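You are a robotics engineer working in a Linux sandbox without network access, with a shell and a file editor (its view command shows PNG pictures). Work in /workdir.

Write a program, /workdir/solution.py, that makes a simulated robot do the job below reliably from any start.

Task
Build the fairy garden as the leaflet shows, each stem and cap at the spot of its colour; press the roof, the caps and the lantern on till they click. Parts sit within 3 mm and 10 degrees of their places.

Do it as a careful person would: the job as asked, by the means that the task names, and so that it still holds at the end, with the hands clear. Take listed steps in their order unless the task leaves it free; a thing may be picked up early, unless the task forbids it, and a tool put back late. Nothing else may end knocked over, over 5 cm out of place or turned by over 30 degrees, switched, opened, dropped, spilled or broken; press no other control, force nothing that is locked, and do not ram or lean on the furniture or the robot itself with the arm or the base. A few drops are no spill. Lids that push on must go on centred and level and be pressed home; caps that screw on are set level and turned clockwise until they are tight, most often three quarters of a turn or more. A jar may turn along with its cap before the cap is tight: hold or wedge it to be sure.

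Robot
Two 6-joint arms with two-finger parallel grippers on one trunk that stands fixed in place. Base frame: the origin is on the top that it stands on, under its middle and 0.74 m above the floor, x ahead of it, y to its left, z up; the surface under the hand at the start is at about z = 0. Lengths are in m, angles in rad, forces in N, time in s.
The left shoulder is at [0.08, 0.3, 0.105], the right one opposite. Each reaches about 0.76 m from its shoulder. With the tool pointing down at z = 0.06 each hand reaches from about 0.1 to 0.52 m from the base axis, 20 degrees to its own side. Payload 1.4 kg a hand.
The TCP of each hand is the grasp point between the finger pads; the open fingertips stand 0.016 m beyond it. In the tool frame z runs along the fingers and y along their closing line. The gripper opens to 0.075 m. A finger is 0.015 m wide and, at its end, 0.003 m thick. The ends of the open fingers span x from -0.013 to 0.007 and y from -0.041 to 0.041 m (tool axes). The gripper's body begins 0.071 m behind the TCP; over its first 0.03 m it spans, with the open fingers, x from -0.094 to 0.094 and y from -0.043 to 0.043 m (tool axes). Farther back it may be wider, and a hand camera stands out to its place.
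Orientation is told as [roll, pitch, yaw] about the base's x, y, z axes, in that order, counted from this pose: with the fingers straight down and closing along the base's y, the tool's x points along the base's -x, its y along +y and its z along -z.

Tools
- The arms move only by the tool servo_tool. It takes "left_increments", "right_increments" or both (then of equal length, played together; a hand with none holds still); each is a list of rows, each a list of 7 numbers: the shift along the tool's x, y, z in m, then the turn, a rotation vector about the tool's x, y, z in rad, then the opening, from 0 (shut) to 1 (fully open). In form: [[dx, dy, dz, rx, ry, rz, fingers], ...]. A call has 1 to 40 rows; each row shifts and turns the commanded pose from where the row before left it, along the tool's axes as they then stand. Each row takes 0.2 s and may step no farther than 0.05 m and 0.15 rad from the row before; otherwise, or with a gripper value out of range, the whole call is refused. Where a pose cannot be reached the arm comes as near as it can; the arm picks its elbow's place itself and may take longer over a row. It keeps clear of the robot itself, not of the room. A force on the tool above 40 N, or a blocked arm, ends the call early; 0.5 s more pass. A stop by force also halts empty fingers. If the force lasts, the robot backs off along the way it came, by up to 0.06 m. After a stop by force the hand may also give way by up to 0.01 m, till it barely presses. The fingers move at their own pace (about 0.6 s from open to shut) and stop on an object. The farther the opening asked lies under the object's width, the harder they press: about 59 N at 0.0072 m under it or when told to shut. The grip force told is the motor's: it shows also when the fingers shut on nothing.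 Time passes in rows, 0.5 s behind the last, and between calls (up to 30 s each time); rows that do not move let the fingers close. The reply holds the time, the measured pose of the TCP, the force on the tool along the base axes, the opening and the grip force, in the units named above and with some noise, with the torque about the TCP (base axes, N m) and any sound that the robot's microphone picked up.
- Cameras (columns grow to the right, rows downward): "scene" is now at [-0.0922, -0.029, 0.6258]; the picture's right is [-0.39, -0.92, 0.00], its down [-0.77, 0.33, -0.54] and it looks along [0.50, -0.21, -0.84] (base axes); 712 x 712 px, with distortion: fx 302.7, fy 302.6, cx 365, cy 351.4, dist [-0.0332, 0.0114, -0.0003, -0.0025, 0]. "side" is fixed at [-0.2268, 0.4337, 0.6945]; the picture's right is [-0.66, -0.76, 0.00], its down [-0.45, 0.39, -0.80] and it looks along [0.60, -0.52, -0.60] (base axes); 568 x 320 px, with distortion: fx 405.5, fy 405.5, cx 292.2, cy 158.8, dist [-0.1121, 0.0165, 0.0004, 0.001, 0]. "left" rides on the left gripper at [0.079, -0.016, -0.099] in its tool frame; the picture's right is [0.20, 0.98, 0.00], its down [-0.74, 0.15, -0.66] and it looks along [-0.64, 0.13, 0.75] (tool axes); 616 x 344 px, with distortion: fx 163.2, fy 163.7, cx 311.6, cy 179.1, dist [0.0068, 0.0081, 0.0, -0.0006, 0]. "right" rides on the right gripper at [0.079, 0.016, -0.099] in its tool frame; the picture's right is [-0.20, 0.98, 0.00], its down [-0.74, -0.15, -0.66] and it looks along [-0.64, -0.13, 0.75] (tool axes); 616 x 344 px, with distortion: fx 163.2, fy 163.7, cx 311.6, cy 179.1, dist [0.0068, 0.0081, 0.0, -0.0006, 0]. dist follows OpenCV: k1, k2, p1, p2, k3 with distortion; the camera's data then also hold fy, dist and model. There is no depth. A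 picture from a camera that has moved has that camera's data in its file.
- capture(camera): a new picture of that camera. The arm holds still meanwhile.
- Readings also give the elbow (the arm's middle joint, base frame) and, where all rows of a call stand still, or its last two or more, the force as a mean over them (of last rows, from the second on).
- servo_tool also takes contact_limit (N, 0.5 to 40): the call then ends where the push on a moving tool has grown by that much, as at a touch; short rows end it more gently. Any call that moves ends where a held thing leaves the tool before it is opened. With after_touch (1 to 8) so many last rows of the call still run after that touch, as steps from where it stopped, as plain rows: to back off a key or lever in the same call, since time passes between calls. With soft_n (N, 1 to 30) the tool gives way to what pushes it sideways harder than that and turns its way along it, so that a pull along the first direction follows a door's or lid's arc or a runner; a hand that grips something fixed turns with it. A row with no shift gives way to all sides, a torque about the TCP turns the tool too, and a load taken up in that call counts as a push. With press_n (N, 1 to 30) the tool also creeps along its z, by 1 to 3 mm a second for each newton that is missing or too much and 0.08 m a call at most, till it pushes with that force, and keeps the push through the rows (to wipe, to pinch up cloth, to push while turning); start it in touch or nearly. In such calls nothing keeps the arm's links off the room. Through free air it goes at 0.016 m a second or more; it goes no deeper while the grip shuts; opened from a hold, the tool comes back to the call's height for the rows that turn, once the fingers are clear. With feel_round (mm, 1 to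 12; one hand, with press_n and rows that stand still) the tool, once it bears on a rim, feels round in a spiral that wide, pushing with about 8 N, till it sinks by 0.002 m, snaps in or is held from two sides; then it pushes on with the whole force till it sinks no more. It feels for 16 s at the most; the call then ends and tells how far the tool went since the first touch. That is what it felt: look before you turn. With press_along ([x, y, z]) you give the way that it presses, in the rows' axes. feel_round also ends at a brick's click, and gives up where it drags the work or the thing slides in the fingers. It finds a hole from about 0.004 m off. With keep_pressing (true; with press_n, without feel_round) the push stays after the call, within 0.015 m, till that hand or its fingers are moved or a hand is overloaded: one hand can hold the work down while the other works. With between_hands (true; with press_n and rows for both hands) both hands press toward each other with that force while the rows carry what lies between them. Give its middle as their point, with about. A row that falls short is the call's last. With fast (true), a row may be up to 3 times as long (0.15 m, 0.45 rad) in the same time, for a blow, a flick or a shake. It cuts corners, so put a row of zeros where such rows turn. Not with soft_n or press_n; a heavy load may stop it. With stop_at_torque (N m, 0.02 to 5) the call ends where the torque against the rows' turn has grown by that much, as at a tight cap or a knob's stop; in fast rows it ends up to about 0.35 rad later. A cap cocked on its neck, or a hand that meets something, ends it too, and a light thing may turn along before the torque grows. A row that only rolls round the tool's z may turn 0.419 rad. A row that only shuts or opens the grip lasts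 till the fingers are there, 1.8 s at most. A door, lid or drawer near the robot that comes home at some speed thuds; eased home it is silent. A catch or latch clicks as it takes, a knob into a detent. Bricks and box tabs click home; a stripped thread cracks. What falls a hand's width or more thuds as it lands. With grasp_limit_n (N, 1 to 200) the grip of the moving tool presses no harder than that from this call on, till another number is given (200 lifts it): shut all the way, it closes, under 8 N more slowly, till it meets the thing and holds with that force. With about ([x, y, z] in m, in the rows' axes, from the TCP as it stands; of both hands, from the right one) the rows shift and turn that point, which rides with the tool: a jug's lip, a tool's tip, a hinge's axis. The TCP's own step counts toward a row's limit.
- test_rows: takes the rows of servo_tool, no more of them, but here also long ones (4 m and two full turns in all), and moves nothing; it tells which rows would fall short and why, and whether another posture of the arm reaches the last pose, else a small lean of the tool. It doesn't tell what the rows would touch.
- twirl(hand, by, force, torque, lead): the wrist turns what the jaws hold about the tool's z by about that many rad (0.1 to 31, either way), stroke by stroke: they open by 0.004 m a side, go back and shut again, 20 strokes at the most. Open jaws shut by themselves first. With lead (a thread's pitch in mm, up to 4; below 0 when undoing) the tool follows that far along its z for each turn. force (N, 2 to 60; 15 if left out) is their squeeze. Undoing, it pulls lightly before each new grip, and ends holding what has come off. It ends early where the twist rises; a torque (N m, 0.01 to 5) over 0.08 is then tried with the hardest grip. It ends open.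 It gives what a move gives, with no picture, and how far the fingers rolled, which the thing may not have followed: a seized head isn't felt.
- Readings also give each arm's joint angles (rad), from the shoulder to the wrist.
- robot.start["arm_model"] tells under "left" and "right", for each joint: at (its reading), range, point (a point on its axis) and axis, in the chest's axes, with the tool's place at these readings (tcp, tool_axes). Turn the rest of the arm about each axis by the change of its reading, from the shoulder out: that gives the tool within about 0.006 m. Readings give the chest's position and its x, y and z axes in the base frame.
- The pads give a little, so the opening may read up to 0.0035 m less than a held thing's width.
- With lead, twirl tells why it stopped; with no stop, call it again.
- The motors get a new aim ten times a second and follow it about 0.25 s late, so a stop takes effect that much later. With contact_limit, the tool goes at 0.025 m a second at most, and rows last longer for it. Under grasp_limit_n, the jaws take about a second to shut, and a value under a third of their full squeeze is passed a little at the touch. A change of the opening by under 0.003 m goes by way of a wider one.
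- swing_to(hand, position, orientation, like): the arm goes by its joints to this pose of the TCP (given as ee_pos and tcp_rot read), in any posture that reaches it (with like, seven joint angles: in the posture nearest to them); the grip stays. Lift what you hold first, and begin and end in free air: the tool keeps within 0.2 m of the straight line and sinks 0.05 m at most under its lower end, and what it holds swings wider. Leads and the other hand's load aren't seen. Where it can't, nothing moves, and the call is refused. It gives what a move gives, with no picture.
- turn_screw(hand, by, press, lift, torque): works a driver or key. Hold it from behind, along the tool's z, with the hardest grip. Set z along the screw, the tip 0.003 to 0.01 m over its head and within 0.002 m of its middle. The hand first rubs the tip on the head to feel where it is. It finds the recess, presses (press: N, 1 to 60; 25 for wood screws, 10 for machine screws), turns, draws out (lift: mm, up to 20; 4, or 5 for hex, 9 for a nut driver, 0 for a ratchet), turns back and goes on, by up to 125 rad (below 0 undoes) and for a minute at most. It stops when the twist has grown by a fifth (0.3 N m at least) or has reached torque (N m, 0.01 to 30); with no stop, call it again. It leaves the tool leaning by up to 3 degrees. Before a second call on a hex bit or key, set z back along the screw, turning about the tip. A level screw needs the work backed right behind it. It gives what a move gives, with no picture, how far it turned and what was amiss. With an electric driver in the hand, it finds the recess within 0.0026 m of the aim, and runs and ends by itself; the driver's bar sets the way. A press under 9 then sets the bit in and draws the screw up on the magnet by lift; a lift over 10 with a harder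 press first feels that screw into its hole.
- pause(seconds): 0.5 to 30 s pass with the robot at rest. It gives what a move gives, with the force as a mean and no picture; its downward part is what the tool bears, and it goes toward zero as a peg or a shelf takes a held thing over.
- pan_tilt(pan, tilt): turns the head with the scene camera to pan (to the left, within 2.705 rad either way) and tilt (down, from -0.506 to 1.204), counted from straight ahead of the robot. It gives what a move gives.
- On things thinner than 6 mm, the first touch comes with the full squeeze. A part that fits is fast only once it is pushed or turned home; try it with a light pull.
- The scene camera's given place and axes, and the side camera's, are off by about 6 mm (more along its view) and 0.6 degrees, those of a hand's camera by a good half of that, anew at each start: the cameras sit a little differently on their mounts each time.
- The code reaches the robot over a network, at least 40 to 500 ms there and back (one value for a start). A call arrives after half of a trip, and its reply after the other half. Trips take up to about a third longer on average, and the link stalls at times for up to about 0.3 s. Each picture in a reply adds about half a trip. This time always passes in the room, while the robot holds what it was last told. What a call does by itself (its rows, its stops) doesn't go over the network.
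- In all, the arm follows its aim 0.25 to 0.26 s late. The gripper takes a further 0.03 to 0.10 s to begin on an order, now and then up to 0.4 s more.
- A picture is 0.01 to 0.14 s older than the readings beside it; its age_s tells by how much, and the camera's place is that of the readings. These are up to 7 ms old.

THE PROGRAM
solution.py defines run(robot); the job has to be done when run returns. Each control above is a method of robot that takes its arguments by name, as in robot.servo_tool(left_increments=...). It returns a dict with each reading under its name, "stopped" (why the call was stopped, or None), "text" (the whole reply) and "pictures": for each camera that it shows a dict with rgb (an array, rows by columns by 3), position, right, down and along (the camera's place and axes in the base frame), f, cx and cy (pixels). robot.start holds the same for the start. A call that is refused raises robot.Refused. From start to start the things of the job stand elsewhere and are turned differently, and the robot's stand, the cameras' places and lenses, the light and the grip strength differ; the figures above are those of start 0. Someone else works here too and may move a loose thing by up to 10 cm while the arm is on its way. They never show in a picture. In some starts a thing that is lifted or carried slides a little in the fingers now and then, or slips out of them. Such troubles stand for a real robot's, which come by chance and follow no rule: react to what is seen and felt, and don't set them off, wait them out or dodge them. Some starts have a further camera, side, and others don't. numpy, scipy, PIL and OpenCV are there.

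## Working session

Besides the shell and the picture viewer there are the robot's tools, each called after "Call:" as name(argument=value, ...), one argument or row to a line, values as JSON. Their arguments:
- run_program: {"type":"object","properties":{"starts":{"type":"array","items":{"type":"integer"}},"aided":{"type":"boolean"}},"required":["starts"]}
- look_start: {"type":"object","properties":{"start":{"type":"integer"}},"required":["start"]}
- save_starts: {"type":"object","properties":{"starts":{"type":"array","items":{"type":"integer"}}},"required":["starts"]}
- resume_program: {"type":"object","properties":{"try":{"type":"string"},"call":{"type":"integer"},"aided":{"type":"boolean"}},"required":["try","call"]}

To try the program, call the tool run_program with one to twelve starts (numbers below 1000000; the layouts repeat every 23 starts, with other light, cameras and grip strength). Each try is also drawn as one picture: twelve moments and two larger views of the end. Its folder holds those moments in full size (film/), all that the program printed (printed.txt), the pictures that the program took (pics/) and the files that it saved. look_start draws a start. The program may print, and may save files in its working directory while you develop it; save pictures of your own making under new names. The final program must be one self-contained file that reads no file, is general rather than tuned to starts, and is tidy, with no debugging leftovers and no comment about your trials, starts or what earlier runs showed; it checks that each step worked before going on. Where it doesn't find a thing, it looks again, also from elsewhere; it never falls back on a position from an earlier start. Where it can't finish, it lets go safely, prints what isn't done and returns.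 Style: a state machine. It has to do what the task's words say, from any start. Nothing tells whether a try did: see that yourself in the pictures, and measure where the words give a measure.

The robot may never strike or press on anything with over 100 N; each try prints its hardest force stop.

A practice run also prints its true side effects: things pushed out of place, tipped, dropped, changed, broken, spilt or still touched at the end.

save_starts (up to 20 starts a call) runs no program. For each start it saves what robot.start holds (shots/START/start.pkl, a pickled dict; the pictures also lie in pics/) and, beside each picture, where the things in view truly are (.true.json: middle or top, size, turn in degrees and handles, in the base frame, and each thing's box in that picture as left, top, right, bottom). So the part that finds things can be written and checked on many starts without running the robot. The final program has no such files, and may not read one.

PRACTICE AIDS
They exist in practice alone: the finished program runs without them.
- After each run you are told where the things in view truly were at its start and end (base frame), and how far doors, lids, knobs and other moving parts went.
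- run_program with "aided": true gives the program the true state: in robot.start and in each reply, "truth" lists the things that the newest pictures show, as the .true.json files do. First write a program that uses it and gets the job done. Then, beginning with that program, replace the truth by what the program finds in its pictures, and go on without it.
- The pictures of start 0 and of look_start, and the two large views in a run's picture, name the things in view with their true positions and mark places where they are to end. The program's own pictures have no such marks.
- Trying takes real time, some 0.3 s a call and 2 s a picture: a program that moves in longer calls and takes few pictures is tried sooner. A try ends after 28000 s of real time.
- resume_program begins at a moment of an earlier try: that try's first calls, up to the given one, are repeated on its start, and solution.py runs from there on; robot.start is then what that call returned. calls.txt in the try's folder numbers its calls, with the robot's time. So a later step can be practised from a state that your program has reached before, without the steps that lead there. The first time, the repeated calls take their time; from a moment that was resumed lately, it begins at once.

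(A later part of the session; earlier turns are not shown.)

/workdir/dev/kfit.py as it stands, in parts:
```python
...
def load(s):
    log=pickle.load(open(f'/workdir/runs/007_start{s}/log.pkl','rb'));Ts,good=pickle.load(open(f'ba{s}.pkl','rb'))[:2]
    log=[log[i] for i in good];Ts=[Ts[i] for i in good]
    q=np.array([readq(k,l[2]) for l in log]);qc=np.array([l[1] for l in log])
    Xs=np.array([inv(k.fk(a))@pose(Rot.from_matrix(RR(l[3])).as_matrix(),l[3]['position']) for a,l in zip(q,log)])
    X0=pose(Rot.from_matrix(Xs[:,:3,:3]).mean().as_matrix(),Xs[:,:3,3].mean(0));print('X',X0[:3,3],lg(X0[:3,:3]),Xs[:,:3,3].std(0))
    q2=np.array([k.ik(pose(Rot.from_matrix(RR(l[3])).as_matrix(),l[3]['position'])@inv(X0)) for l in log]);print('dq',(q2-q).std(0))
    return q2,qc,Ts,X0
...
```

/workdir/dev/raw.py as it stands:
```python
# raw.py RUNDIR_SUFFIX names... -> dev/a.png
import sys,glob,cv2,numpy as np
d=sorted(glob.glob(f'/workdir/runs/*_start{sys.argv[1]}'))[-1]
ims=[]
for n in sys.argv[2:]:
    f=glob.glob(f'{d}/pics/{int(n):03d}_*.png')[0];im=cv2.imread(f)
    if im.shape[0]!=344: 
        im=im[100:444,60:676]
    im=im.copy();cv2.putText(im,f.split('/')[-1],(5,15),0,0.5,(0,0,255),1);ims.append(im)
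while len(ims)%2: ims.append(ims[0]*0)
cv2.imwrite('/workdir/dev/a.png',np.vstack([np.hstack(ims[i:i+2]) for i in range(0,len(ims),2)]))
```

View /workdir/dev/a.png

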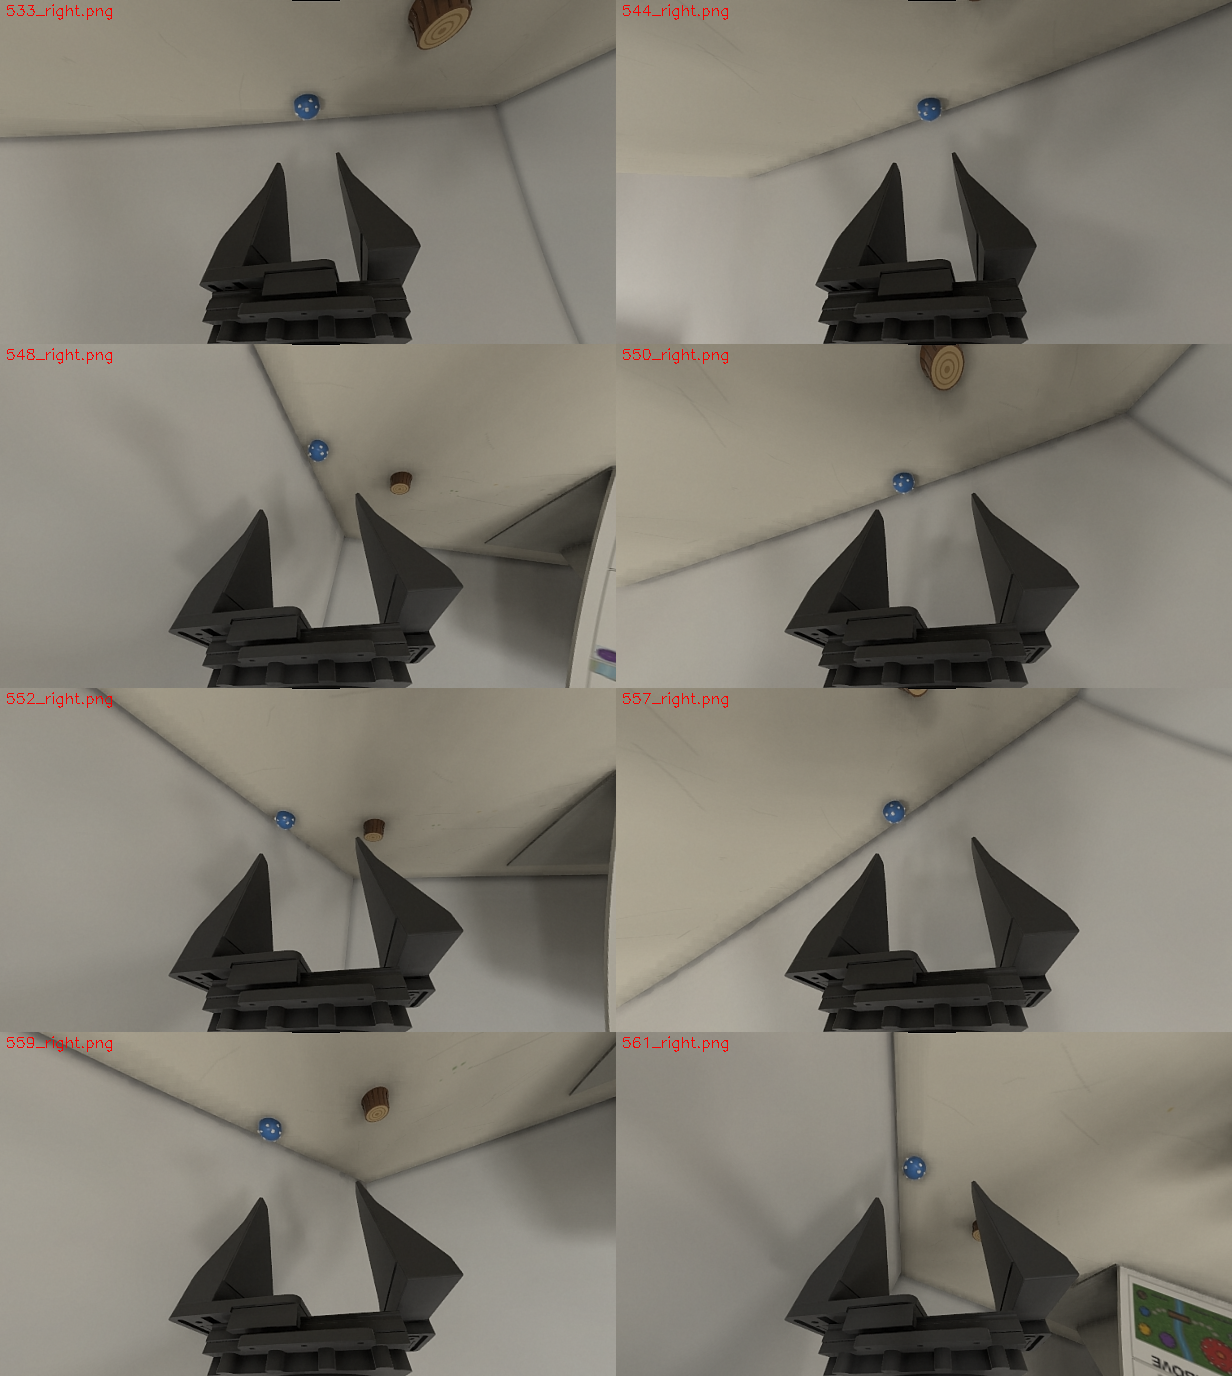

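```bash
cd /workdir && python3 dev/raw.py 208 490 493 516 521 531 533; sed -n 478,500p runs/028_start208/calls.txt; cat src/42_room.py src/46_body.py; sed -n 1,126p src/38_parts.py | grep -n -i "cap"
```

```text
478 743.6 s servo_tool
479 744.8 s servo_tool
480 745.8 s servo_tool
481 747.4 s servo_tool
482 748.2 s swing_to
483 751.2 s servo_tool
484 751.3 s capture
485 754.7 s servo_tool
486 754.8 s capture
487 757.1 s servo_tool
488 759.1 s servo_tool
489 759.9 s swing_to
490 761.7 s servo_tool
491 763.5 s servo_tool
492 765.1 s servo_tool
493 766.6 s servo_tool
494 769.7 s servo_tool
495 772.3 s servo_tool
496 772.4 s capture
497 777.9 s swing_to
498 779.5 s servo_tool
499 783.6 s servo_tool
500 783.7 s capture


# ---------------------------------------------------------------- the room

class Solid:
    """An obstacle: a box that stands on the pose T, swollen sideways by `radius`."""

    def __init__(self, T, half_x, half_y, radius, top, bottom=0.0):
        self.pose = T @ shift(z=(top + bottom) / 2)
        self.back = inverse(self.pose)
        self.half, self.radius = np.array([half_x, half_y, (top - bottom) / 2]), radius
        self.extent = abs(T[:3, :3]) @ (self.half + [radius, radius, 0])

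    def distance(self, points):
        x, y, z = np.moveaxis(abs(apply(self.back, points)) - self.half, -1, 0)
        side = np.hypot(np.maximum(x, 0), np.maximum(y, 0)) + np.minimum(np.maximum(x, y), 0) - self.radius
        return np.hypot(np.maximum(side, 0), np.maximum(z, 0)) + np.minimum(np.maximum(side, z), 0)


def distances(points, solids, reach):
    """How far each point lies from the nearest solid, up to `reach` (one value a column)."""
    result = np.tile(reach, (len(points), 1))
    low, high = points.min(0) - reach[:, None], points.max(0) + reach[:, None]
    for solid in solids:
        near = ((low < solid.pose[:3, 3] + solid.extent) & (high > solid.pose[:3, 3] - solid.extent)).all(1)
        if near.any():
            result[:, near] = np.minimum(result[:, near], solid.distance(points[:, near]))
    return result


ROBOT_BODY = [Solid(shift(), 0, 0, 0.025, 0.7), Solid(shift(), 0, 0, 0.055, 0.05)] + [
    Solid(shift(0.06, y), 0.036, 0.1, 0, 0.02) for y in (-0.3, 0.3)]
KEPT_CLEAR = [Solid(shift(), 0, 0, 0.038, 0.7), Solid(shift(), 0, 0, 0.06, 0.06)] + [
    Solid(shift(0.06, y), 0.024, 0.098, 0.014, 0.059) for y in (-0.3, 0.3)]
POST = [np.c_[0.03 * circle(16), z + np.arange(16) % 2 * 0.05] for z in np.arange(0, 0.3, 0.04)]

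LEAFLET_LEAN = pose(rot([0, -1.1, 0]))
LEAFLET_LAWNS = np.array([(220, 152), (202, 45), (198, -58), (194, -160), (118, -50), (118, -150),
                          (35, 154), (34, 52), (40, -50), (44, -150)])


def scan(images, points, weights, xs, ys, yaws):
    """The pose on the table at which the weighted points gather the most from the views' images, and that sum."""
    places = np.stack(np.meshgrid(xs, ys, 0.0), -1).reshape(-1, 1, 3)
    scores = np.sum([[sample(image, view.project(places + apply(flat(0, 0, yaw), points))) @ weights for yaw in yaws]
                     for view, image in images.items()], 0)
    turn, place = np.unravel_index(scores.argmax(), scores.shape)
    return flat(*places[place, 0, :2], yaws[turn]), scores.max()


def find_leaflet(view, board):
    """The leaning leaflet behind the garden base, found by the lawns that are drawn on it."""
    offsets = np.array([(0, -25), (0, 5), (0, 25), (0, -51), (0, 51), (40, 0)])
    points = apply(LEAFLET_LEAN, np.pad((LEAFLET_LAWNS[:, None] + offsets).reshape(-1, 2), ((0, 0), (0, 1))) * MM)
    weights = np.tile([1, 1, 1, -0.5, -0.5, -2], len(LEAFLET_LAWNS)) / 30
    image = blur(lawn_share(view.rgb), 2) * view.free
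    T, span = shift(board[0, 3] + 0.27, board[1, 3]), np.linspace(-1, 1, 25)
    for reach in (0.18, 0.03):
        T, score = scan({view: image}, points, weights, T[0, 3] + span * reach, T[1, 3] + span * reach,
                        yaw_of(T) + span[::2] * 2 * reach)
    return T if score > 0.05 else None


def seams(view):
    """How much darker than its surroundings each pixel is."""
    light = np.log(view.rgb.mean(2) + 0.02)
    darker = np.clip(cv2.medianBlur(np.uint8(np.clip(light * 80 + 200, 0, 255)), 15) / 80 - 2.5 - light, -0.03, 0.1)
    return np.float32(darker * cv2.erode(view.free * (light > -1.0), np.ones((5, 5))))


def find_wall(views, ys):
    """The wall on the right, found by the dark seam at its foot."""
    T, score = scan({view: seams(view) for view in views}, np.linspace((-0.3, 0, 0), (0.3, 0, 0), 100), np.full(100, 0.01),
                    [0.25], ys, np.linspace(-0.1, 0.1, 21))
    return T if score > 0.015 else None


# ---------------------------------------------------------------- the arm's body

FULL_OPENING = 0.075
FINGERTIPS = np.array([(-6, 0, 16), (6, 0, 16)]) * MM
PAD = np.array([-0.001, 0, 0.01])

# Sections of a finger, from root to tip: z, least and most x, and the inner and outer face's y.
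FINGER = np.array([(-68, -90, 8, 3, 22), (-53, -60, 8, 2, 21.5), (-38, -46, 7.5, 1, 14.8), (-15, -32, 7, 0, 5.8),
                   (0, -20, 6.5, 0, 3.6), (13, -8, 6, 0, 1.8), (15.5, -4.5, 4.5, 0, 1.3)])

# Balls that fill the links at the zero posture: link, x, z and radius.
LINK_BALLS = [(1, 80, z, 36) for z in (190, 235, 280, 325)] + [(2, 80, 375, 58), (2, 140, 425, 42)] + [
    (2, x, 429, 33) for x in (190, 235, 280)] + [(2, 325, 429, 42), (3, 360, 470, 34), (3, 399, 500, 38)]


def hand_shape(opening):
    """The fingers and the gripper's body, which hide a part of the hand camera's view."""
    faces = slab([-82, -40, -5], -101, -66, -43, 43, "finger") + slab([-76, -13], -135, -101, -31, 31, "finger")
    for side in (-1, 1):
        cuts = [np.array([(x, side * (opening / 2 / MM + y), z) for x, y in
                          ((back, inner), (front, inner), (front, outer), (back, outer))])[::side]
                for z, back, front, inner, outer in [(-76, -80, 8, 0, 22), *FINGER]]
        faces += [(np.array([a[i - 1], a[i], b[i], b[i - 1]]), "finger") for a, b in zip(cuts, cuts[1:]) for i in range(4)]
    return Shape(faces)


def hand_balls(opening, sign):
    """Balls (x, y, z, radius) that fill the hand and the room it needs, in the tool's frame."""
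    balls = []
    for z in (14, 7, 0, -8, -16, -25, -35, -45, -58):
        back, front, inner, outer = (np.interp(z, FINGER[:, 0], column) for column in FINGER[:, 1:].T)
        radius = max(outer - inner, 3) / 2
        balls += [(x, side * (opening / 2 / MM + inner + radius), z, radius + 2) for side in (-1, 1)
                  for x in np.linspace(back + radius, front - radius, int((front - back) / (8 + radius)) + 2)]
    balls += [(x, y, -79, 16) for x in range(-84, 1, 21) for y in (-33, -11, 11, 33)]
    balls += [(-44, 0, -110, 39), (-44, 0, -150, 39)]
    balls += [(-91, side * (opening / 2 / MM + 15), -61, 11) for side in (-1, 1)]
    balls += [(86 - 2 * a + 7.4 * b, sign * (17 + 9.8 * a + 1.5 * b), -108 + 6.6 * b, 20) for a in (-1, 1) for b in (-1, 1)]
    return np.array(balls) * MM


class Body:
    """Where the parts of an arm are, and ways for it between obstacles."""

    LIFTS = np.array([(-0.12, 0, 0), (-0.3, 0, 0), (-0.3, 0.15, 0.1), (-0.15, -0.2, 0.15), (-0.6, 0.1, 0.1),
                      (-0.7, 0.5, 0.1), (0, -0.45, 0.1), (-0.45, -0.3, 0.2)])

    def __init__(self, chain):
        self.chain = chain
        self.random = np.random.default_rng(0)

    def balls(self, q, opening, load=None, as_read=False):
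        """Middles (one row a posture) and radii of the balls of the links, the hand and what it holds."""
        q = np.reshape(q, (-1, 6))
        stand, true = (np.eye(4), q) if as_read else self.chain.real(q)
        links = self.chain.links(true)
        hand = hand_balls(opening, self.chain.sign)
        hand = hand if load is None else np.r_[hand, load]
        middles = [carry(stand @ links[link], np.array([[x * MM, self.chain.foot[1], z * MM]])) for link, x, z, _ in LINK_BALLS]
        middles.append(carry(stand @ links[-1] @ self.chain.tool, hand[:, :3]))
        return np.concatenate(middles, 1), np.r_[[(ball[3] + 6) * MM for ball in LINK_BALLS], hand[:, 3]]

    def own_room(self, q, opening):
        """The gap that is left in each posture before the robot stops the hand to keep it off itself."""
        middles, radii = self.balls(np.nan_to_num(q), opening, as_read=True)
        radii[-6:] -= 0.011
        hand, upper = middles[:, len(LINK_BALLS):], unit(middles[:, 1:2] - middles[:, :1])
        offsets = hand - middles[:, :1] + 0.085 * upper
        along = np.clip((offsets * upper).sum(2, keepdims=True), 0, 0.215)
        other = Solid(shift(*self.chain.foot * [1, -1, 1]), 0, 0, 0.066, 0.16)
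        gaps = np.minimum.reduce([norm(offsets) - 0.052, norm(offsets - along * upper) - 0.038,
                                  distances(hand, KEPT_CLEAR + [other], radii[len(LINK_BALLS):] + 0.03)])
        return (gaps - radii[len(LINK_BALLS):]).min(1).reshape(np.shape(q)[:-1])

    def room(self, q, solids, opening, load=None, enough=0.03):
        """The least gap round the arm in each posture; -1 where the joints can't get there."""
        shape, q = np.shape(q)[:-1], np.reshape(q, (-1, 6))
        gaps = np.full(len(q), -1.0)
        valid = np.flatnonzero(self.chain.margin(q) > 0.025)
        for first in range(0, len(valid), 60):
            some = valid[first:first + 60]
            middles, radii = self.balls(q[some], opening, load)
            middles += UP * 0.004
            gap = np.minimum(distances(middles, solids, radii + enough), middles[..., 2]) - radii
            gaps[some] = np.minimum(gap.min(1), self.own_room(q[some], opening))
        return gaps.reshape(shape)

    def route(self, start, goal, solids, opening, load=None, wanted=0.012):
        """Postures that lead from start to goal by straight ways in joint space, or None."""
        lifts = np.pad(self.LIFTS, ((0, 0), (1, 2)))
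        nodes = np.r_[[start, goal], start + lifts, goal + lifts, (start + goal) / 2 + lifts]
        nodes = np.r_[nodes, self.random.choice(nodes, 40) + self.random.normal(0, [0.3, 0.2, 0.2, 0.2, 0.3, 0.6], (40, 6))]
        nodes[2:] = np.clip(nodes[2:], self.chain.low + 0.06, self.chain.high - 0.06)
        nodes[0] = np.clip(start, self.chain.low + 0.03, self.chain.high - 0.03)
        gaps = self.room(nodes, solids, opening, load, wanted)
        nodes = nodes[(np.arange(len(nodes)) < 2) | (gaps > 0.8 * wanted)]
        lengths = norm((nodes[:, None] - nodes) * [0.35, 0.35, 0.3, 0.2, 0.17, 0.12])
        costs, tried = lengths + 0.03, set()
        for _ in range(60):
            total, before = dijkstra(costs, indices=0, return_predecessors=True)
            way = [1]
            while way[0]:
                way.insert(0, before[way[0]])
            new = [edge for edge in zip(way, way[1:]) if edge not in tried]
            if not new:
                return list(nodes[way[1:]]) if total[1] < 100 else None
            for a, b in new:
                shares = np.linspace(0, 1, int(lengths[a, b] / 0.012) + 2)
                need = np.minimum.reduce([wanted + 0 * shares, gaps[0] + 0.2 * shares * lengths[a, b] + (a != 0),
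                                          gaps[1] + 0.2 * (1 - shares) * lengths[a, b] + (b != 1)])
                gap = self.room(nodes[a] + shares[:, None] * (nodes[b] - nodes[a]), solids, opening, load, wanted)
                blocked = (gap < np.minimum(need - 0.003, 0.25 * wanted)).any()
                costs[a, b] += 100 * (max((need - gap).max() - 0.001, 0) + blocked)
                tried.add((a, b))
        return None
119:        tops.append(Part(colour + " cap", cap_shape(radius, colour), [colour], (*SPOTS[colour], top), 7,
```

View /workdir/dev/a.png

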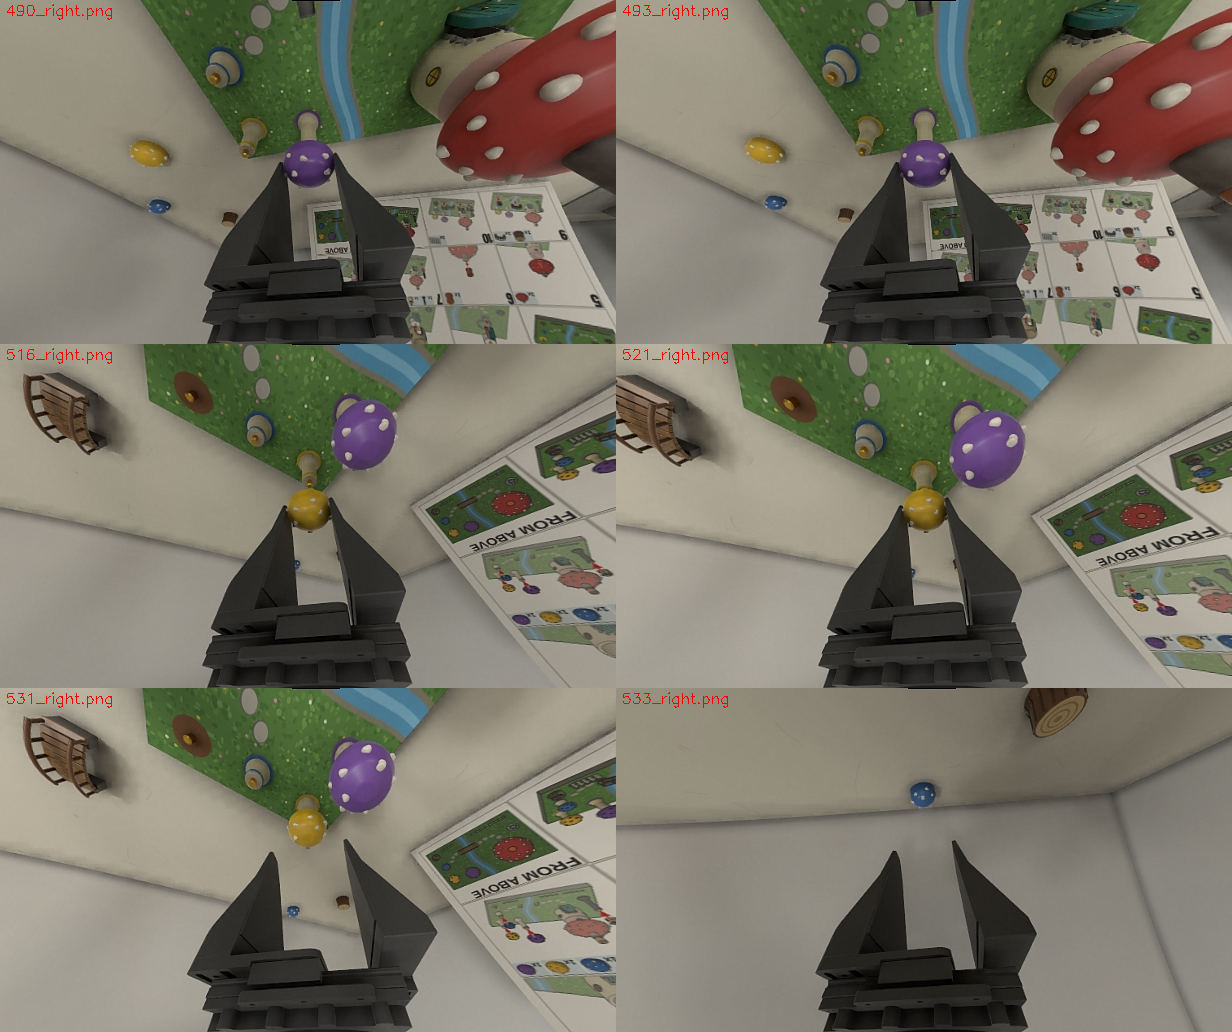

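```bash
cd /workdir && cat src/60_table.py && sed -n 1,126p src/38_parts.py
```

```text
# ---------------------------------------------------------------- what is known of the table

# The hand can't work nearer than this to its arm's foot.
NEAREST = 0.118


class Table:
    """The garden base, the parts and the obstacles round them."""

    def __init__(self):
        self.steps = kit()
        self.parts = sum(self.steps, [])
        self.board = self.rack = None
        self.fixtures, self.clutter = {}, []

    def find_board(self, view):
        """Finds the garden base in a view from the head."""
        board, score = search_board(view, flat(0.3, -0.1, -np.pi / 2), 0.4, np.radians(np.arange(-44, 45, 4)))
        if score > 0.35:
            self.move_board(board)
        return score > 0.35

    def take_as_crowded(self):
        """All round the garden base counts as taken until it has been looked at; the far left always does."""
        self.clutter = [Solid(shift(0.4), 0.4, 1, 0, 0.045)]
        for half, top in ((0.55, 0.07), (0.35, 0.12)):
            self.clutter += [Solid(self.board @ shift(side * 0.7), half, 0.6, 0, top) for side in (-1, 1)]
        self.fixtures["far left"] = Solid(shift(0.48, self.board[1, 3] + 0.67) @ LEAFLET_LEAN @ shift(0.1), 0.25, 0.3, 0, 0, -0.2)

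    def place_wall(self, views, refine=False):
        ys = self.board[1, 3] - np.arange(0.2, 0.8, 0.002)
        if refine and "wall" in self.fixtures:
            ys = self.fixtures["wall"].pose[1, 3] + np.arange(0.175, 0.225, 0.001)
        wall = find_wall(views, ys)
        if wall is not None:
            self.fixtures["wall"] = Solid(wall @ shift(y=-0.2), 1, 0.206, 0, 1)

    def place_leaflet(self, view):
        leaflet = find_leaflet(view, self.board)
        if leaflet is not None:
            self.fixtures["leaflet"] = Solid(leaflet @ LEAFLET_LEAN @ shift(0.1), 0.205, 0.215, 0, 0.006, -0.2)

    def register(self, view):
        """Sets a view from the head right by the garden base in it, unless that has been moved."""
        self.unhide(view)
        board, _ = search_board(view, self.board, 0.12, np.arange(-6, 7) * 0.025)
        T, _, matched, _ = fit_edges(view, inverse(view.pose) @ board, BOARD_EDGES, sigmas(10, 10, 6, 0.6, 0.6, 2),
                                     (4, 3, 2, 2), view.free)
        if matched > 60 and norm(between(self.board, board)[:3]) > 0.04:
            self.move_board(board)
        elif matched > 60:
            view.pose = self.board @ inverse(T)

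    def move_board(self, board):
        self.board = levelled(board)
        for part in self.parts:
            if part.seat is not None:
                part.pose = self.board @ part.seat

    def known(self, without=()):
        """The solids of everything that has been recognised."""
        solids = [*ROBOT_BODY, *self.fixtures.values(), Solid(self.board, *BOARD_HALF * MM, 0, LAWN * MM)]
        solids += [] if self.rack is None else [Solid(self.rack, *RACK_HALF, 0, RACK_TOP)]
        return solids + [solid for part in self.parts if part.pose is not None and part not in without
                         for solid in part.solids(part.pose)]

    def sight(self, view, reach=0.0):
        """The garden base's pose as a view shows it, or None; with `reach` it is sought that far round its place."""
        self.unhide(view)
        board = self.board
        if reach:
            board, _ = search_board(view, board, reach, np.arange(-3, 3.1) * reach)
        T, spread, matched, shown = fit_edges(view, inverse(view.pose) @ board, BOARD_EDGES,
                                              sigmas(10, 10, 10, 3, 3, 3) if reach else sigmas(3, 3, 1.5, 0.4, 0.4, 1),
                                              (8, 8, 4, 2, 2) if reach else (5, 2, 2), view.free)
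        return view.pose @ T if matched > max(60, 0.6 * shown) and np.trace(spread[:3, :3]) < MM ** 2 else None

    def unhide(self, view, part=None, clouds=()):
        """Marks in a view what all the parts but one hide, and what further clouds of points do."""
        others = [apply(each.pose, each.cloud) for each in self.parts if each.pose is not None and each is not part]
        view.hide([*POST, *clouds, *others])

    @staticmethod
    def worth(view, part, T):
        """How well a view shows a part at T, from 0 to about 1."""
        points = apply(inverse(view.pose) @ T, part.cloud)
        away = norm(points.mean(0))
        shown = (sample(view.depth, view.pixels(points)) > points[:, 2].clip(0.03)).mean()
        return shown ** 2 * view.focal[0] / 800 / max(away, 0.2) * np.sqrt(view.pose[2, 3] / away)

    @staticmethod
    def floor(T):
        """The height under which a part that stands at T is hidden in a slot."""
        foot = T[2, 3] * (tilt_of(T) < 0.1)
        return RACK_TOP if 0.003 < foot < 0.009 else LAWN * MM if 0.009 < foot < 0.017 else -1.0

    def slot(self, T):
        """The rack's slot in which a part at T stands, or None."""
        if self.rack is None or self.floor(T) != RACK_TOP:
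            return None
        slot = min((self.rack @ each for each in RACK_SLOTS), key=lambda each: norm(each[:3, 3] - T[:3, 3]))
        return slot if slot[:3, 0] @ T[:3, 0] > 0 else slot @ flat(0, 0, np.pi)

    @staticmethod
    def filled(slot, view):
        """Below 0 where a view shows bare wood round a slot of the rack, above 0 where something covers it."""
        span = np.linspace(-1, 1, 9)
        red, _, blue = plan_view(view, slot, 0.01 * span, 0.004 * span, RACK_TOP - RACK_FLOOR, view.rgb).mean((0, 1))
        return np.clip(3 * (blue - 0.8 * red) / (red + 0.01), -0.5, 0.3)

    def best_for(self, part, views, T):
        """The few views that show a part at T best."""
        worths = np.array([self.worth(view, part, T) for view in views])
        return [views[i] for i in np.argsort(worths)[-3:] if worths[i] >= 0.2 * worths.max()]

    def match(self, part, views, T):
        """Fits a part that rests about at T to the views: its pose and how well it fits. In the rack it may lean."""
        views, slot, floor = self.best_for(part, views, T), self.slot(T), self.floor(T)
        if slot is not None:
            pivot = shift(z=(RACK_TOP - RACK_FLOOR) / 2)
            spread = spread_about(pivot, sigmas(1.2, 1.2, 0, 4, 0, 0.4))
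            T, quality = best_fit(fit_shape([view], part.shape, slot, spread, (4, 3, 2, 1, 1, 0), floor) for view in views)
            return flat(*(T @ pivot)[:2, 3], yaw_of(T), RACK_FLOOR), quality / part.usual_fit + self.filled(slot, views[-1])
        rest = inverse(levelled(T @ shift(*part.middle))) @ T
        spread = spread_about(inverse(rest), sigmas(10, 10, 0.5, 0, 0, 12 * (part.flat_sided or 0.1 < tilt_of(T) < 3)))
        for slacks in ((5, 3, 2, 1) if part.radius > 0.025 or tilt_of(T) > 0.1 else (3, 2, 1), (1, 1, 0)):
            fitted, quality = fit_shape(views, part.shape, T, spread, slacks, floor)
            T = levelled(fitted @ inverse(rest)) @ rest
            if quality < 0.05:
                break
        return T, quality / part.usual_fit

    @staticmethod
    def match_turn(part, view, T):
        """Turns a part that is round but for its windows till they are where a view shows them: its pose and how well it fits."""
        span = {"upper storey": 60, "lantern": 30}.get(part.name, 180)
        poses = [T @ flat(0, 0, turn) for turn in np.radians(np.arange(-span, span, 6))]
        costs = [np.subtract(*compare(view, part.shape, each, 0)[2:]) for each in poses]
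        T, quality = fit_shape([view], part.shape, poses[np.argmin(costs)], sigmas(1, 1, np.sin(tilt_of(T)), 0, 0, 5), (1, 0, 0))
        return T, quality / part.usual_fit

    def match_stance(self, part, view):
        """Makes out which way round a part is: by its windows and, if it may have fallen, end for end."""
        self.unhide(view, part)
        fits = [(part.pose, 0)]
        if part.last_place is not None and part.rests[-1] > 3:
            fits = [self.match(part, [view], T) for T in (part.pose, part.flipped())]
        turned = [self.match_turn(part, view, T) for T, _ in fits] if part.period and not part.flat_sided else fits
        scores = [quality - 0.008 * tilt_of(T) for T, quality in turned]
        lead = part.sureness + scores[0] - scores[-1]
        LOG("stance", name=part.name, fits=turned)  #dev
        best, part.sureness = int(lead < 0), abs(lead) + 0.02
        part.pose = (turned if tilt_of(fits[best][0]) < 0.1 else fits)[best][0]

    def fit_rack(self, views, T):
        unseen = [part for part in self.parts if part.racked and part.pose is None]
        for slacks in ((5, 5, 3, 2), (2, 1, 1, 0)):
            for view in views:
                self.unhide(view, clouds=[apply(T @ slot, part.cloud) for slot in RACK_SLOTS for part in unseen[:2]])
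            T, quality = fit_shape(views, RACK, T, sigmas(5, 5, 0, 0, 0, 3), slacks)
        return T, quality

    def find_rack(self, search, unseen):
        """Of the things that look like the rack, takes the one in which its missing parts show best."""
        found = [(None, -np.inf)]
        for number, T in enumerate(search.racks()):
            self.rack, quality = self.fit_rack(self.best_for(unseen[0], search.views, T), T)
            for view in search.views:
                self.unhide(view)
            fits = sorted(max(self.match(part, search.views, self.rack @ slot)[1] for part in unseen[:2]) for slot in RACK_SLOTS)
            found.append((self.rack, quality + sum(fits[-len(unseen):]) - 0.3 * number))
        self.rack, _ = best_fit(found)

    def match_rack(self, views):
        """Fits the rack to the views; what stands in it goes along, or is lost with it."""
        T, quality = self.fit_rack(views, self.rack)
        if quality < 0.45:
            T, quality = best_fit([(T, quality)] + [self.fit_rack(views, self.rack @ shift(*side)) for side in 0.012 * circle(4)])
        LOG("rack", quality=quality, T=T)  #dev
        for part in self.parts:
            if part.pose is not None and self.slot(part.pose) is not None:
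                part.pose = T @ inverse(self.rack) @ part.pose
                if quality < 0.15:
                    part.lose()
        self.rack = T if quality >= 0.15 else None

    def review(self, view, wanted):
        """Brings a loose part and those round it up to date. Returns whether all of them are still there."""
        place, known = wanted.pose[:3, 3], [part for part in self.parts if part.pose is not None]
        if self.slot(wanted.pose) is not None:
            self.match_rack([view])
        for part in known:
            if part.pose is not None and part.seat is None and norm(part.pose[:3, 3] - place) < 0.13:
                self.unhide(view, part)
                if self.worth(view, part, part.pose) > (0.15 if part is wanted else 0.4):
                    T, quality = self.match(part, [view], part.pose)
                    if quality < 0.55:
                        T, quality = best_fit([(T, quality)] + [self.match(part, [view], shift(*side) @ part.pose)
                                                                for side in 0.007 * circle(6)])
                    LOG("review", name=part.name, quality=quality, old=part.pose, T=T, worth=self.worth(view, part, part.pose))  #dev
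                    if quality > 0.55:
                        part.pose = T
                    elif quality < 0.3:
                        part.lose()
        return all(part.pose is not None for part in known)

    def guesses(self, search, part, areas, count):
        """Poses worth trying for a part; one that has been lost may have fallen over, or onto the lawn or the rack."""
        guesses, lost = [], part.last_place is not None
        if part.racked and self.rack is not None:
            guesses = [self.rack @ slot for slot in RACK_SLOTS]
        for angle in part.rests if lost else [] if guesses else [0]:
            rest, round_from_above = part.tipped(angle), not part.flat_sided and not 0 < abs(angle) < 3
            yaws = np.radians([-90] if round_from_above else np.arange(-90, 270 if angle else 90, 30))
            sides = np.r_[[(0, 0)], 0.006 * circle(4)][:5 if count > 1 and round_from_above else 1]
            for ground, allowed in areas if lost else areas[:1]:
                places = search.candidates(part.paints, apply(rest, part.cloud), ground, allowed, count * (1 if lost else 3))
                guesses += [flat(*place[:2] + side, yaw, ground) @ rest for place in places for yaw in yaws for side in sides]
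        return guesses

    def share_out(self, found, least):
        """Gives the missing parts the places that suit them best as a whole, one part to a place."""
        taken = [apply(part.pose, part.middle) for part in self.parts if part.pose is not None]
        places = []
        for quality, T, middle, name in sorted(found, key=lambda each: -each[0]):
            if quality > 0.4 and all(norm(middle - other) > 0.02 for other in taken):
                fits = next((fits for other, fits in places if norm(middle - other) < 0.02), None)
                if fits is None:
                    places.append((middle, {name: (quality, T)}))
                else:
                    fits.setdefault(name, (quality, T))
        missing = [part for part in self.parts if part.pose is None]
        gains = np.reshape([[fits.get(part.name, [0.4])[0] for _, fits in places] for part in missing], (len(missing), len(places)))
        for i, k in zip(*linear_sum_assignment(gains, maximize=True)):
            if gains[i, k] > least:
                T = missing[i].pose = places[k][1][missing[i].name][1]
                self.clutter = [solid for solid in self.clutter if solid.distance(T[:3, 3] + 0.005 * UP) > 0.005]
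                LOG("found", name=missing[i].name, quality=gains[i, k], T=T)  #dev

    def find_parts(self, views, everywhere=True):
        """Seeks the parts whose places aren't known, the surest first: round their last places, or all round the garden base."""
        for view in views:
            self.unhide(view)
        search = Search(views, self.board)
        unseen = [part for part in self.parts if part.racked and part.pose is None]
        if unseen and self.rack is None or len(unseen) == len(RACK_SLOTS):
            self.find_rack(search, unseen)
        if self.rack is not None and unseen:
            self.match_rack(self.best_for(unseen[0], views, self.rack))
        trays = [solid for solid in search.strangers(search.clear_of(self.known(), 0.016)) if solid.half[:2].min() > 0.06]
        tops = [(top, ~search.clear_of([Solid(T, *half, 0, 1)], 0))
                for T, half, top in ((self.board, BOARD_HALF * MM, LAWN * MM), (self.rack, RACK_HALF, RACK_TOP)) if T is not None]
        workplace = (search.places[..., 1] < self.board[1, 3] + 0.37) & everywhere
        for least, count in ((0.8, 1), (0.65, 2), (0.45, 4)):
            for view in views:
                self.unhide(view)
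            search.weigh()
            bare, found = search.clear_of(self.known() + trays[:len(trays) * (least > 0.5)], 0.006), []
            for part in {part.name: part for part in self.parts if part.pose is None}.values():
                near = workplace | (part.last_place is not None and norm(search.places - part.last_place) < 0.16)
                for guess in self.guesses(search, part, [(ground, area & near) for ground, area in [(0, bare), *tops]], count):
                    T, quality = self.match(part, views, guess)
                    found.append((quality * part.trust(T), T, apply(T, part.middle), part.name))
            self.share_out(found, least)
        if everywhere:
            self.clutter = search.strangers(search.clear_of(self.known(), 0.016) & search.clear_of(KEPT_CLEAR, 0.06))

    def board_shift(self, foot):
        """The least free shift of the garden base that takes its places far enough from an arm's foot, or None."""
        def gap(board):
            return min(norm((board @ part.goal)[:2, 3] - foot[:2]) for part in self.parts)

        def free(board):
            base = Solid(board, *BOARD_HALF * MM, 0.008, LAWN * MM)
            return all(base.distance(part.pose[:3, 3]) > part.radius for part in self.parts if part.pose is not None)

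        shifts = [np.r_[length * way, 0] for length in np.arange(0.015, 0.05, 0.005) for way in circle(12)[[0, 1, -1]]]
        shifts = [each for each in shifts if gap(self.board) < NEAREST and free(shift(*each) @ self.board)]
        return max(shifts, key=lambda each: min(gap(shift(*each) @ self.board), NEAREST + 0.015), default=None)

    def free_spots(self, part):
        """Places on the table with room round them, the roomiest first."""
        x, y = np.mgrid[0.14:0.5:0.02, -0.34:0.35:0.02].reshape(2, -1)
        places, spots = np.c_[x, y + self.board[1, 3], 0.005 + 0 * x], []
        room = np.min([solid.distance(places) for solid in self.known([part]) + self.clutter], 0) - part.radius
        ease = np.where(room > 0.015, np.minimum(room, 0.05) - 0.2 * abs(x - 0.33), -np.inf)
        while np.isfinite(ease.max()):
            spots.append(places[ease.argmax(), :2])
            ease[norm(places[:, :2] - spots[-1]) < 0.07] = -np.inf
        return spots


# ---------------------------------------------------------------- the parts and their places

ALL_ROUND = range(0, 360, 15)
SLOT_DEPTH = 7
RACK_HALF, RACK_FLOOR, RACK_TOP = (0.034, 0.073), 0.005, 0.013
RACK_SLOTS = [shift(0, y, RACK_FLOOR) for y in (-0.06, -0.02, 0.02, 0.06)]
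RACK = rack_shape()

# The share of a picture's contrast that a part's plain shape explains, where it is not about 0.62.
USUAL_FITS = {"lamp post": 0.8, "stump": 0.78, "upper storey": 0.75, "tea light": 0.72, "bridge": 0.7, "lantern": 0.68,
              "short stem": 0.52, "door": 0.5, "fence": 0.5}


class Part:
    """One part of the kit, and what is known of it.

    place: x, y and height over the lawn of its underside, once it is seated.
    lead: how far above that it first meets its peg, ring or slot.
    grips: the turns (degrees) in which the fingers may close on it, its width there, and the fingertips' height.
    period: the turn (degrees) after which it looks the same; 0 if it is round.
    after: the part that has to be seated first.
    """

    def __init__(self, name, shape, paints, place, lead, grips, period=0, after=None, clicks=False, racked=False):
        self.name, self.shape, self.paints, self.grips = name, shape, paints, grips
        self.goal = shift(place[0] * MM, place[1] * MM, (LAWN + place[2]) * MM)
        self.lead, self.period, self.after, self.clicks, self.racked = lead * MM, period, after, clicks, racked
        self.rolls = np.array([flat(0, 0, np.radians(turn)) for turn in range(0, 360, period or 15)])
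        corners = shape.corners.reshape(-1, 3)
        self.cloud = corners[np.unique((corners / 0.005).round(), axis=0, return_index=True)[1]]
        self.height, self.radius = corners[:, 2].max(), norm(corners[:, :2]).max()
        self.flat_sided = racked or period == 180
        self.usual_fit = USUAL_FITS.get(name, 0.62)
        self.play = 0.0006 if self.flat_sided or place[:2] == COTTAGE and self.radius > 0.01 else 0.001
        self.middle = UP * np.average(shape.centres[:, 2], weights=shape.areas)
        self.rests, self.leans = self.balance()
        self.pose = self.last_place = self.seat = None
        self.failures, self.decoys, self.moves, self.sureness = [], [], 0, 0.0

    def tipped(self, angle):
        """Its pose on the table when it is tipped about its x axis."""
        T = pose(rot([angle, 0, 0])) @ shift(*-self.middle)
        return shift(z=-apply(T, self.shape.corners)[..., 2].min()) @ T

    def balance(self):
        """The angles by which it can be tipped and stay so, and for each some angles from which it falls back to that."""
        angles = np.radians(np.arange(120 if self.racked else 181))
        heights = np.array([apply(self.tipped(angle), self.middle)[2] for angle in angles])
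        rests = np.flatnonzero((heights == ndimage.minimum_filter1d(heights, 41, mode="mirror")) | (angles == 0))
        leans = [(angles[a], lean) for a, b in zip(rests, rests[1:])
                 for lean in np.linspace(0, 0.75, 4) * angles[heights[a:b].argmax()]]
        return np.union1d(angles[rests], -angles[rests] * (self.name == "door")), leans

    def resting(self, angle):
        """Its pose on the table when it rests tipped by about that angle."""
        return self.tipped(self.rests[abs(self.rests - angle).argmin()])

    def flipped(self):
        """Its pose if it is the other way up, or lies the other way round."""
        ground = apply(self.pose, self.shape.corners)[..., 2].min()
        return levelled(self.pose @ shift(*self.middle), ground) @ flat(0, 0, np.pi) @ self.resting(np.pi - tipping(self.pose))

    def stands(self):
        return tilt_of(self.pose) < 0.1

    def lose(self):
        if self.pose is not None:
            self.last_place = self.pose[:3, 3] * [1, 1, 0]
        self.pose, self.seat, self.sureness = None, None, 0.0

    def doubt(self):
        """Gives up a pose that has led to nothing, and trusts it less if it is found again."""
        self.decoys.append(self.pose)
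        self.lose()

    def trust(self, T):
        """How much a find at T counts: less where it has fallen over, has left the rack, or was sought in vain."""
        doubts = sum(norm(T[:3, 3] - each[:3, 3]) < 0.02 and abs(T[2, 2] - each[2, 2]) < 0.5 for each in self.decoys)
        if self.racked and abs(T[2, 3] - RACK_FLOOR) > MM:
            doubts += 1 + T[2, 2]
        return (1 - 0.08 * tilt_of(T)) * 0.8 ** doubts

    def solids(self, T):
        if self.flat_sided:
            return [Solid(T, *self.shape.corners.max((0, 1))[:2], 0, self.height)]
        heights, radii = self.shape.corners[..., 2], norm(self.shape.corners[..., :2])
        slim = radii[heights > 0.6 * self.height].max()
        return [Solid(T, 0, 0, self.radius, heights[radii > slim + MM].max(initial=0) + 0.004), Solid(T, 0, 0, slim, self.height)]


# The bar between the bridge's slots serves as a handle for the garden base.
HANDLE = Part("handle", Shape(slab([-17.4, 17.4], 0, 1, -10, 10, "stone")), [], (*np.mean(BRIDGE_SLOTS, 0), 0), SLOT_DEPTH - 1,
              [((90, 270), 34.8, 1)], period=360)


def kit():
    """The parts of each step of the leaflet."""
    def round_grip(width, tips):
        return [(ALL_ROUND, width, tips)]

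    door = Part("door", door_shape(), ["teal"], (*DOOR_SLOT, -SLOT_DEPTH), SLOT_DEPTH,
                [((90, 270), 23.8, 13), ((0, 180), 4.6, 25)], period=360, racked=True)
    light = Part("tea light", tea_light_shape(), ["white", "flame"], (*COTTAGE, 0), 6, round_grip(34, 7.5))
    lower = Part("lower storey", lower_storey_shape(), ["cream", "cream inside"], (*COTTAGE, 0), 6,
                 round_grip(55, 18), period=360, after=light)
    upper = Part("upper storey", upper_storey_shape(), ["pink", "pink inside"], (*COTTAGE, 39), 7,
                 round_grip(48, 17), period=360, after=lower)
    roof = Part("roof", roof_shape(), ["red"], (*COTTAGE, 70), 7, round_grip(18.4, 42) + round_grip(32.8, -5),
                after=upper, clicks=True)
    pot = Part("chimney pot", chimney_pot_shape(), ["clay", "clay inside"], (*COTTAGE, 126), 8, round_grip(16.6, 4), after=roof)
    post = Part("lamp post", lamp_post_shape(), ["iron"], (*SPOTS["black"], 0), 10, round_grip(13, 30))
    stems, tops = [], [Part("lantern", lantern_shape(), ["iron", "pane"], (*SPOTS["black"], 58), 7,
                            [(range(0, 360, 60), 19.4, 4)], period=60, after=post, clicks=True)]
    for size, top, colour, radius in (("tall", 52, "purple", 20), ("medium", 38, "yellow", 17.5), ("short", 24, "blue", 15)):
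        stems.append(Part(size + " stem", stem_shape(top, colour), ["cream", "brass"], (*SPOTS[colour], 0), 10,
                          round_grip(15, top / 2)))
        tops.append(Part(colour + " cap", cap_shape(radius, colour), [colour], (*SPOTS[colour], top), 7,
                         round_grip(2 * radius, 1.5), after=stems[-1], clicks=True))
    stump = Part("stump", stump_shape(), ["bark", "sawn"], (*SPOTS["brown"], 0), 10, round_grip(26.5, 6))
    bridge = Part("bridge", bridge_shape(), ["wood", "rail"], (*np.mean(BRIDGE_SLOTS, 0), -SLOT_DEPTH), SLOT_DEPTH,
                  [((0, 180), 20, 12), ((90, 270), 56, 3)], period=180)
    fences = [Part("fence", fence_shape(), ["white"], (*slot, -SLOT_DEPTH), SLOT_DEPTH,
                   [((0, 180), 4.6, 15), ((90, 270), 43.4, 13)], period=180, racked=True) for slot in FENCE_SLOTS]
    return [[door, light], [lower], [upper], [roof], [pot], [post, *stems], tops, [stump, bridge], fences]
```

```bash
cd /workdir && python3 - <<'E'
import json,glob
for s in (1,1013):
    for f in glob.glob(f'shots/{s}/pics/*.true.json'):
        d=json.load(open(f))
        L=d if isinstance(d,list) else d.get('things',d)
        for t in L:
            if 'cap' in str(t.get('name','')) or 'short' in str(t.get('name','')) or 'base' in str(t.get('name','')): print(s,f[-22:],{k:v for k,v in t.items() if k in('name','middle')})
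E
cat runs/028_start208/pics/533_right.json; ls dev/*.py | tr '\n' ' '; cat dev/bench.py
```

```text
1 ics/000_side.true.json {'name': 'garden base'}
1 ics/000_side.true.json {'name': 'short stem'}
1 cs/000_scene.true.json {'name': 'garden base'}
1 cs/000_scene.true.json {'name': 'short stem'}
1 cs/000_right.true.json {'name': 'garden base'}
1 cs/000_right.true.json {'name': 'short stem'}
1 ics/000_left.true.json {'name': 'garden base'}
1 ics/000_left.true.json {'name': 'short stem'}
1013 ics/000_side.true.json {'name': 'garden base'}
1013 ics/000_side.true.json {'name': 'short stem'}
1013 cs/000_scene.true.json {'name': 'garden base'}
1013 cs/000_scene.true.json {'name': 'short stem'}
1013 cs/000_right.true.json {'name': 'garden base'}
1013 cs/000_right.true.json {'name': 'short stem'}
1013 ics/000_left.true.json {'name': 'garden base'}
1013 ics/000_left.true.json {'name': 'short stem'}
{"position": [0.396, -0.4723, 0.1185], "right": [0.9803, 0.0663, 0.186], "down": [-0.1771, -0.1217, 0.9766], "along": [0.0874, -0.9903, -0.1075], "f": 163.2, "cx": 311.6, "cy": 179.1, "fy": 163.7, "dist": [0.0068, 0.0081, 0.0, -0.0006, 0], "model": "radial", "age_s": 0.108}dev/allst.py dev/an11.py dev/an11b.py dev/ba.py dev/ba2.py dev/ba3.py dev/bench.py dev/bench2.py dev/bgeo.py dev/calls.py dev/drag.py dev/drop.py dev/fing.py dev/fing2.py dev/ilc.py dev/job.py dev/kfit.py dev/kfit2.py dev/kfit3.py dev/kin.py dev/kit0.py dev/ld.py dev/leaf.py dev/leaf2.py dev/lg.py dev/mk12.py dev/mkds.py dev/mont.py dev/mv.py dev/oracle.py dev/orbit.py dev/ov.py dev/pic.py dev/plot.py dev/prep.py dev/probe.py dev/prof.py dev/raw.py dev/rec.py dev/rp.py dev/sf2.py dev/sf3.py dev/shapefit.py dev/show.py dev/sn.py dev/sol.py dev/t1.py dev/t10.py dev/t11.py dev/t12.py dev/t13.py dev/t14.py dev/t15.py dev/t16.py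 dev/t17.py dev/t18.py dev/t19.py dev/t2.py dev/t20.py dev/t21.py dev/t22.py dev/t23.py dev/t24.py dev/t25.py dev/t26.py dev/t27.py dev/t28.py dev/t29.py dev/t3.py dev/t30.py dev/t31.py dev/t32.py dev/t33.py dev/t34.py dev/t35.py dev/t36.py dev/t37.py dev/t38.py dev/t39.py dev/t4.py dev/t40.py dev/t41.py dev/t42.py dev/t43.py dev/t44.py dev/t45.py dev/t46.py dev/t47.py dev/t48.py dev/t49.py dev/t5.py dev/t50.py dev/t51.py dev/t52.py dev/t53.py dev/t54.py dev/t55.py dev/t56.py dev/t57.py dev/t58.py dev/t59.py dev/t6.py dev/t60.py dev/t61.py dev/t62.py dev/t63.py dev/t64.py dev/t65.py dev/t66.py dev/t67.py dev/t68.py dev/t69.py dev/t7.py dev/t70.py dev/t71.py dev/t72.py dev/t73.py dev/t74.py dev/t8.py dev/t9.py dev/t_cal.py dev/t_fit.py dev/t_hand.py dev/t_psf.py dev/t_reg.py dev/t_reg2.py dev/tab.py dev/tr.py dev/u.py dev/v1.py # planning benchmark with an ideal robot: python3 bench.py layouts seed
from lg import *
import traceback
def layout(k):
    f=f'/workdir/dev/lay/{k}.pkl'
    if os.path.exists(f): return pickle.load(open(f,'rb'))
    if k<12 or glob.glob(f'/workdir/runs/*_start{115+k}'):
        from job import job
        S=145 if k==7 else 115+k;L=log(rd(S));c=[e for e in L if e['tag']=='grip'][0]['call'];J,_,m=job(S,c);T=J.table
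        cv=lambda s:(s.pose,*s.half[:2],s.radius,s.half[2],-s.half[2])
        D=dict(board=T.board,rack=T.rack,fix={a:cv(s) for a,s in T.fixtures.items()},cl=[cv(s) for s in T.clutter],P=[p.pose for p in T.parts],err=J.arm.chain.errors)
        os.makedirs('/workdir/dev/lay',exist_ok=True);pickle.dump(D,open(f,'wb'));return D
    tr=truth(k);P=lambda t,z=0:flat(*t['centre'][:2],np.radians(t['yaw']),z)
    T=Table();T.board=P([t for t in tr if t['name']=='garden base'][0]);T.take_as_crowded();T.place_wall([View(start(k)['pictures']['scene'])]);T.fixtures['leaflet']=Solid(shift(.51,T.board[1,3]-.03)@LEAFLET_LEAN@shift(.1),.205,.215,0,.006,-.2)
    poses=[]
    for p in T.parts:
        t=next((t for t in tr if t['name']==NM.get(p.name,p.name)),None)
        if t: tr.remove(t)
        poses.append(t and P(t,.005*p.racked))
    return dict(board=T.board,rack=poses[0]@inverse(RACK_SLOTS[0]),fix={a:(s.pose,*s.half[:2],s.radius,s.half[2],-s.half[2]) for a,s in T.fixtures.items()},cl=[],P=poses,err=Chain.USUAL)
Arm.FRICTION=Arm.FRICTION*0;Arm.DROOP=Arm.DROOP*0
sol.fit_shape=lambda views,shape,T,*a,**k:(T,.6)
_sg=Arm.set_grip
def setup(k,seed=0):
    D=layout(k);R=Fake(k);J=Job(R);Tb=J.table;rng=np.random.default_rng(seed*100+k)
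    if 'wall' in D['fix']: D['fix']['wall']=(shift(.25,round(D['fix']['wall'][0][1,3]*20)/20+.002),1,.206,0,1)
    M=shift(*rng.uniform(-.025,.025,2)) if seed else np.eye(4)
    Tb.board=M@D['board'];Tb.rack=M@D['rack'];Tb.fixtures={a:Solid(M@s[0],*s[1:]) for a,s in D['fix'].items()};Tb.clutter=[Solid(M@s[0],*s[1:]) for s in D['cl']]
    for p,T in zip(Tb.parts,D['P']):
        if T is None: p.moves=99
        else: p.pose=M@T@flat(0,0,rng.uniform(-.5,.5)*(seed>0)*(not p.racked))
    J.arm.chain.errors=D['err'].copy();J.arm.hand=inverse(J.arm.chain.mount@step(D['err'][21:]))
    J.surveyed=J.arm.calibrated=True
    J.tuck(J.arms[1],[-1.0]);J.tuck(J.arm)
    Tb.review=lambda *a:True;Tb.match_stance=lambda *a:None;Tb.sight=lambda v,r=0:Tb.board
    def cal(): J.arm.calibrated=True;return J.approach
    J.calibrate=cal;J.missing=lambda *a:[]
    def f(s,o): R.r[s.side+'_opening']=o or J.grip.width;_sg(s,o)
    Arm.set_grip=f
    def push(s,*a): s.clicked=True
    Arm.push=push
    for a in J.arms: a.mark_hand=lambda v:None
    return J,R
def play(J,R,tag=''):
    st=J.choose;t=time.process_time();out=''
    sol.print=lambda *a:None
    while st:
        if st==J.grasp:
            g=J.grip;p=np.arcsin(g.hold[2,0])
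            if J.spot is not None or g.score<-14 or p<-.55 or J.arm.side=='left': out+=f" [{J.part.name} {J.arm.side[0]}{g.score:.0f} p{p:.2f}{' STOP' if J.spot is not None else ''}]"
        try: st=st()
        except Trouble as e: out+=f" !{J.part and J.part.name} {st.__name__} {e}";st=J.after_trouble(e)
    print(tag,'cpu %.0f'%(time.process_time()-t),out,'LEFT',[p.name for p in J.table.parts if p.seat is None and p.moves<99],flush=True)
if __name__=='__main__':
    for k in eval(sys.argv[1]):
        for seed in eval(sys.argv[2]) if sys.argv[2:] else [0]: play(*setup(k,seed),f'{k}/{seed}')
```

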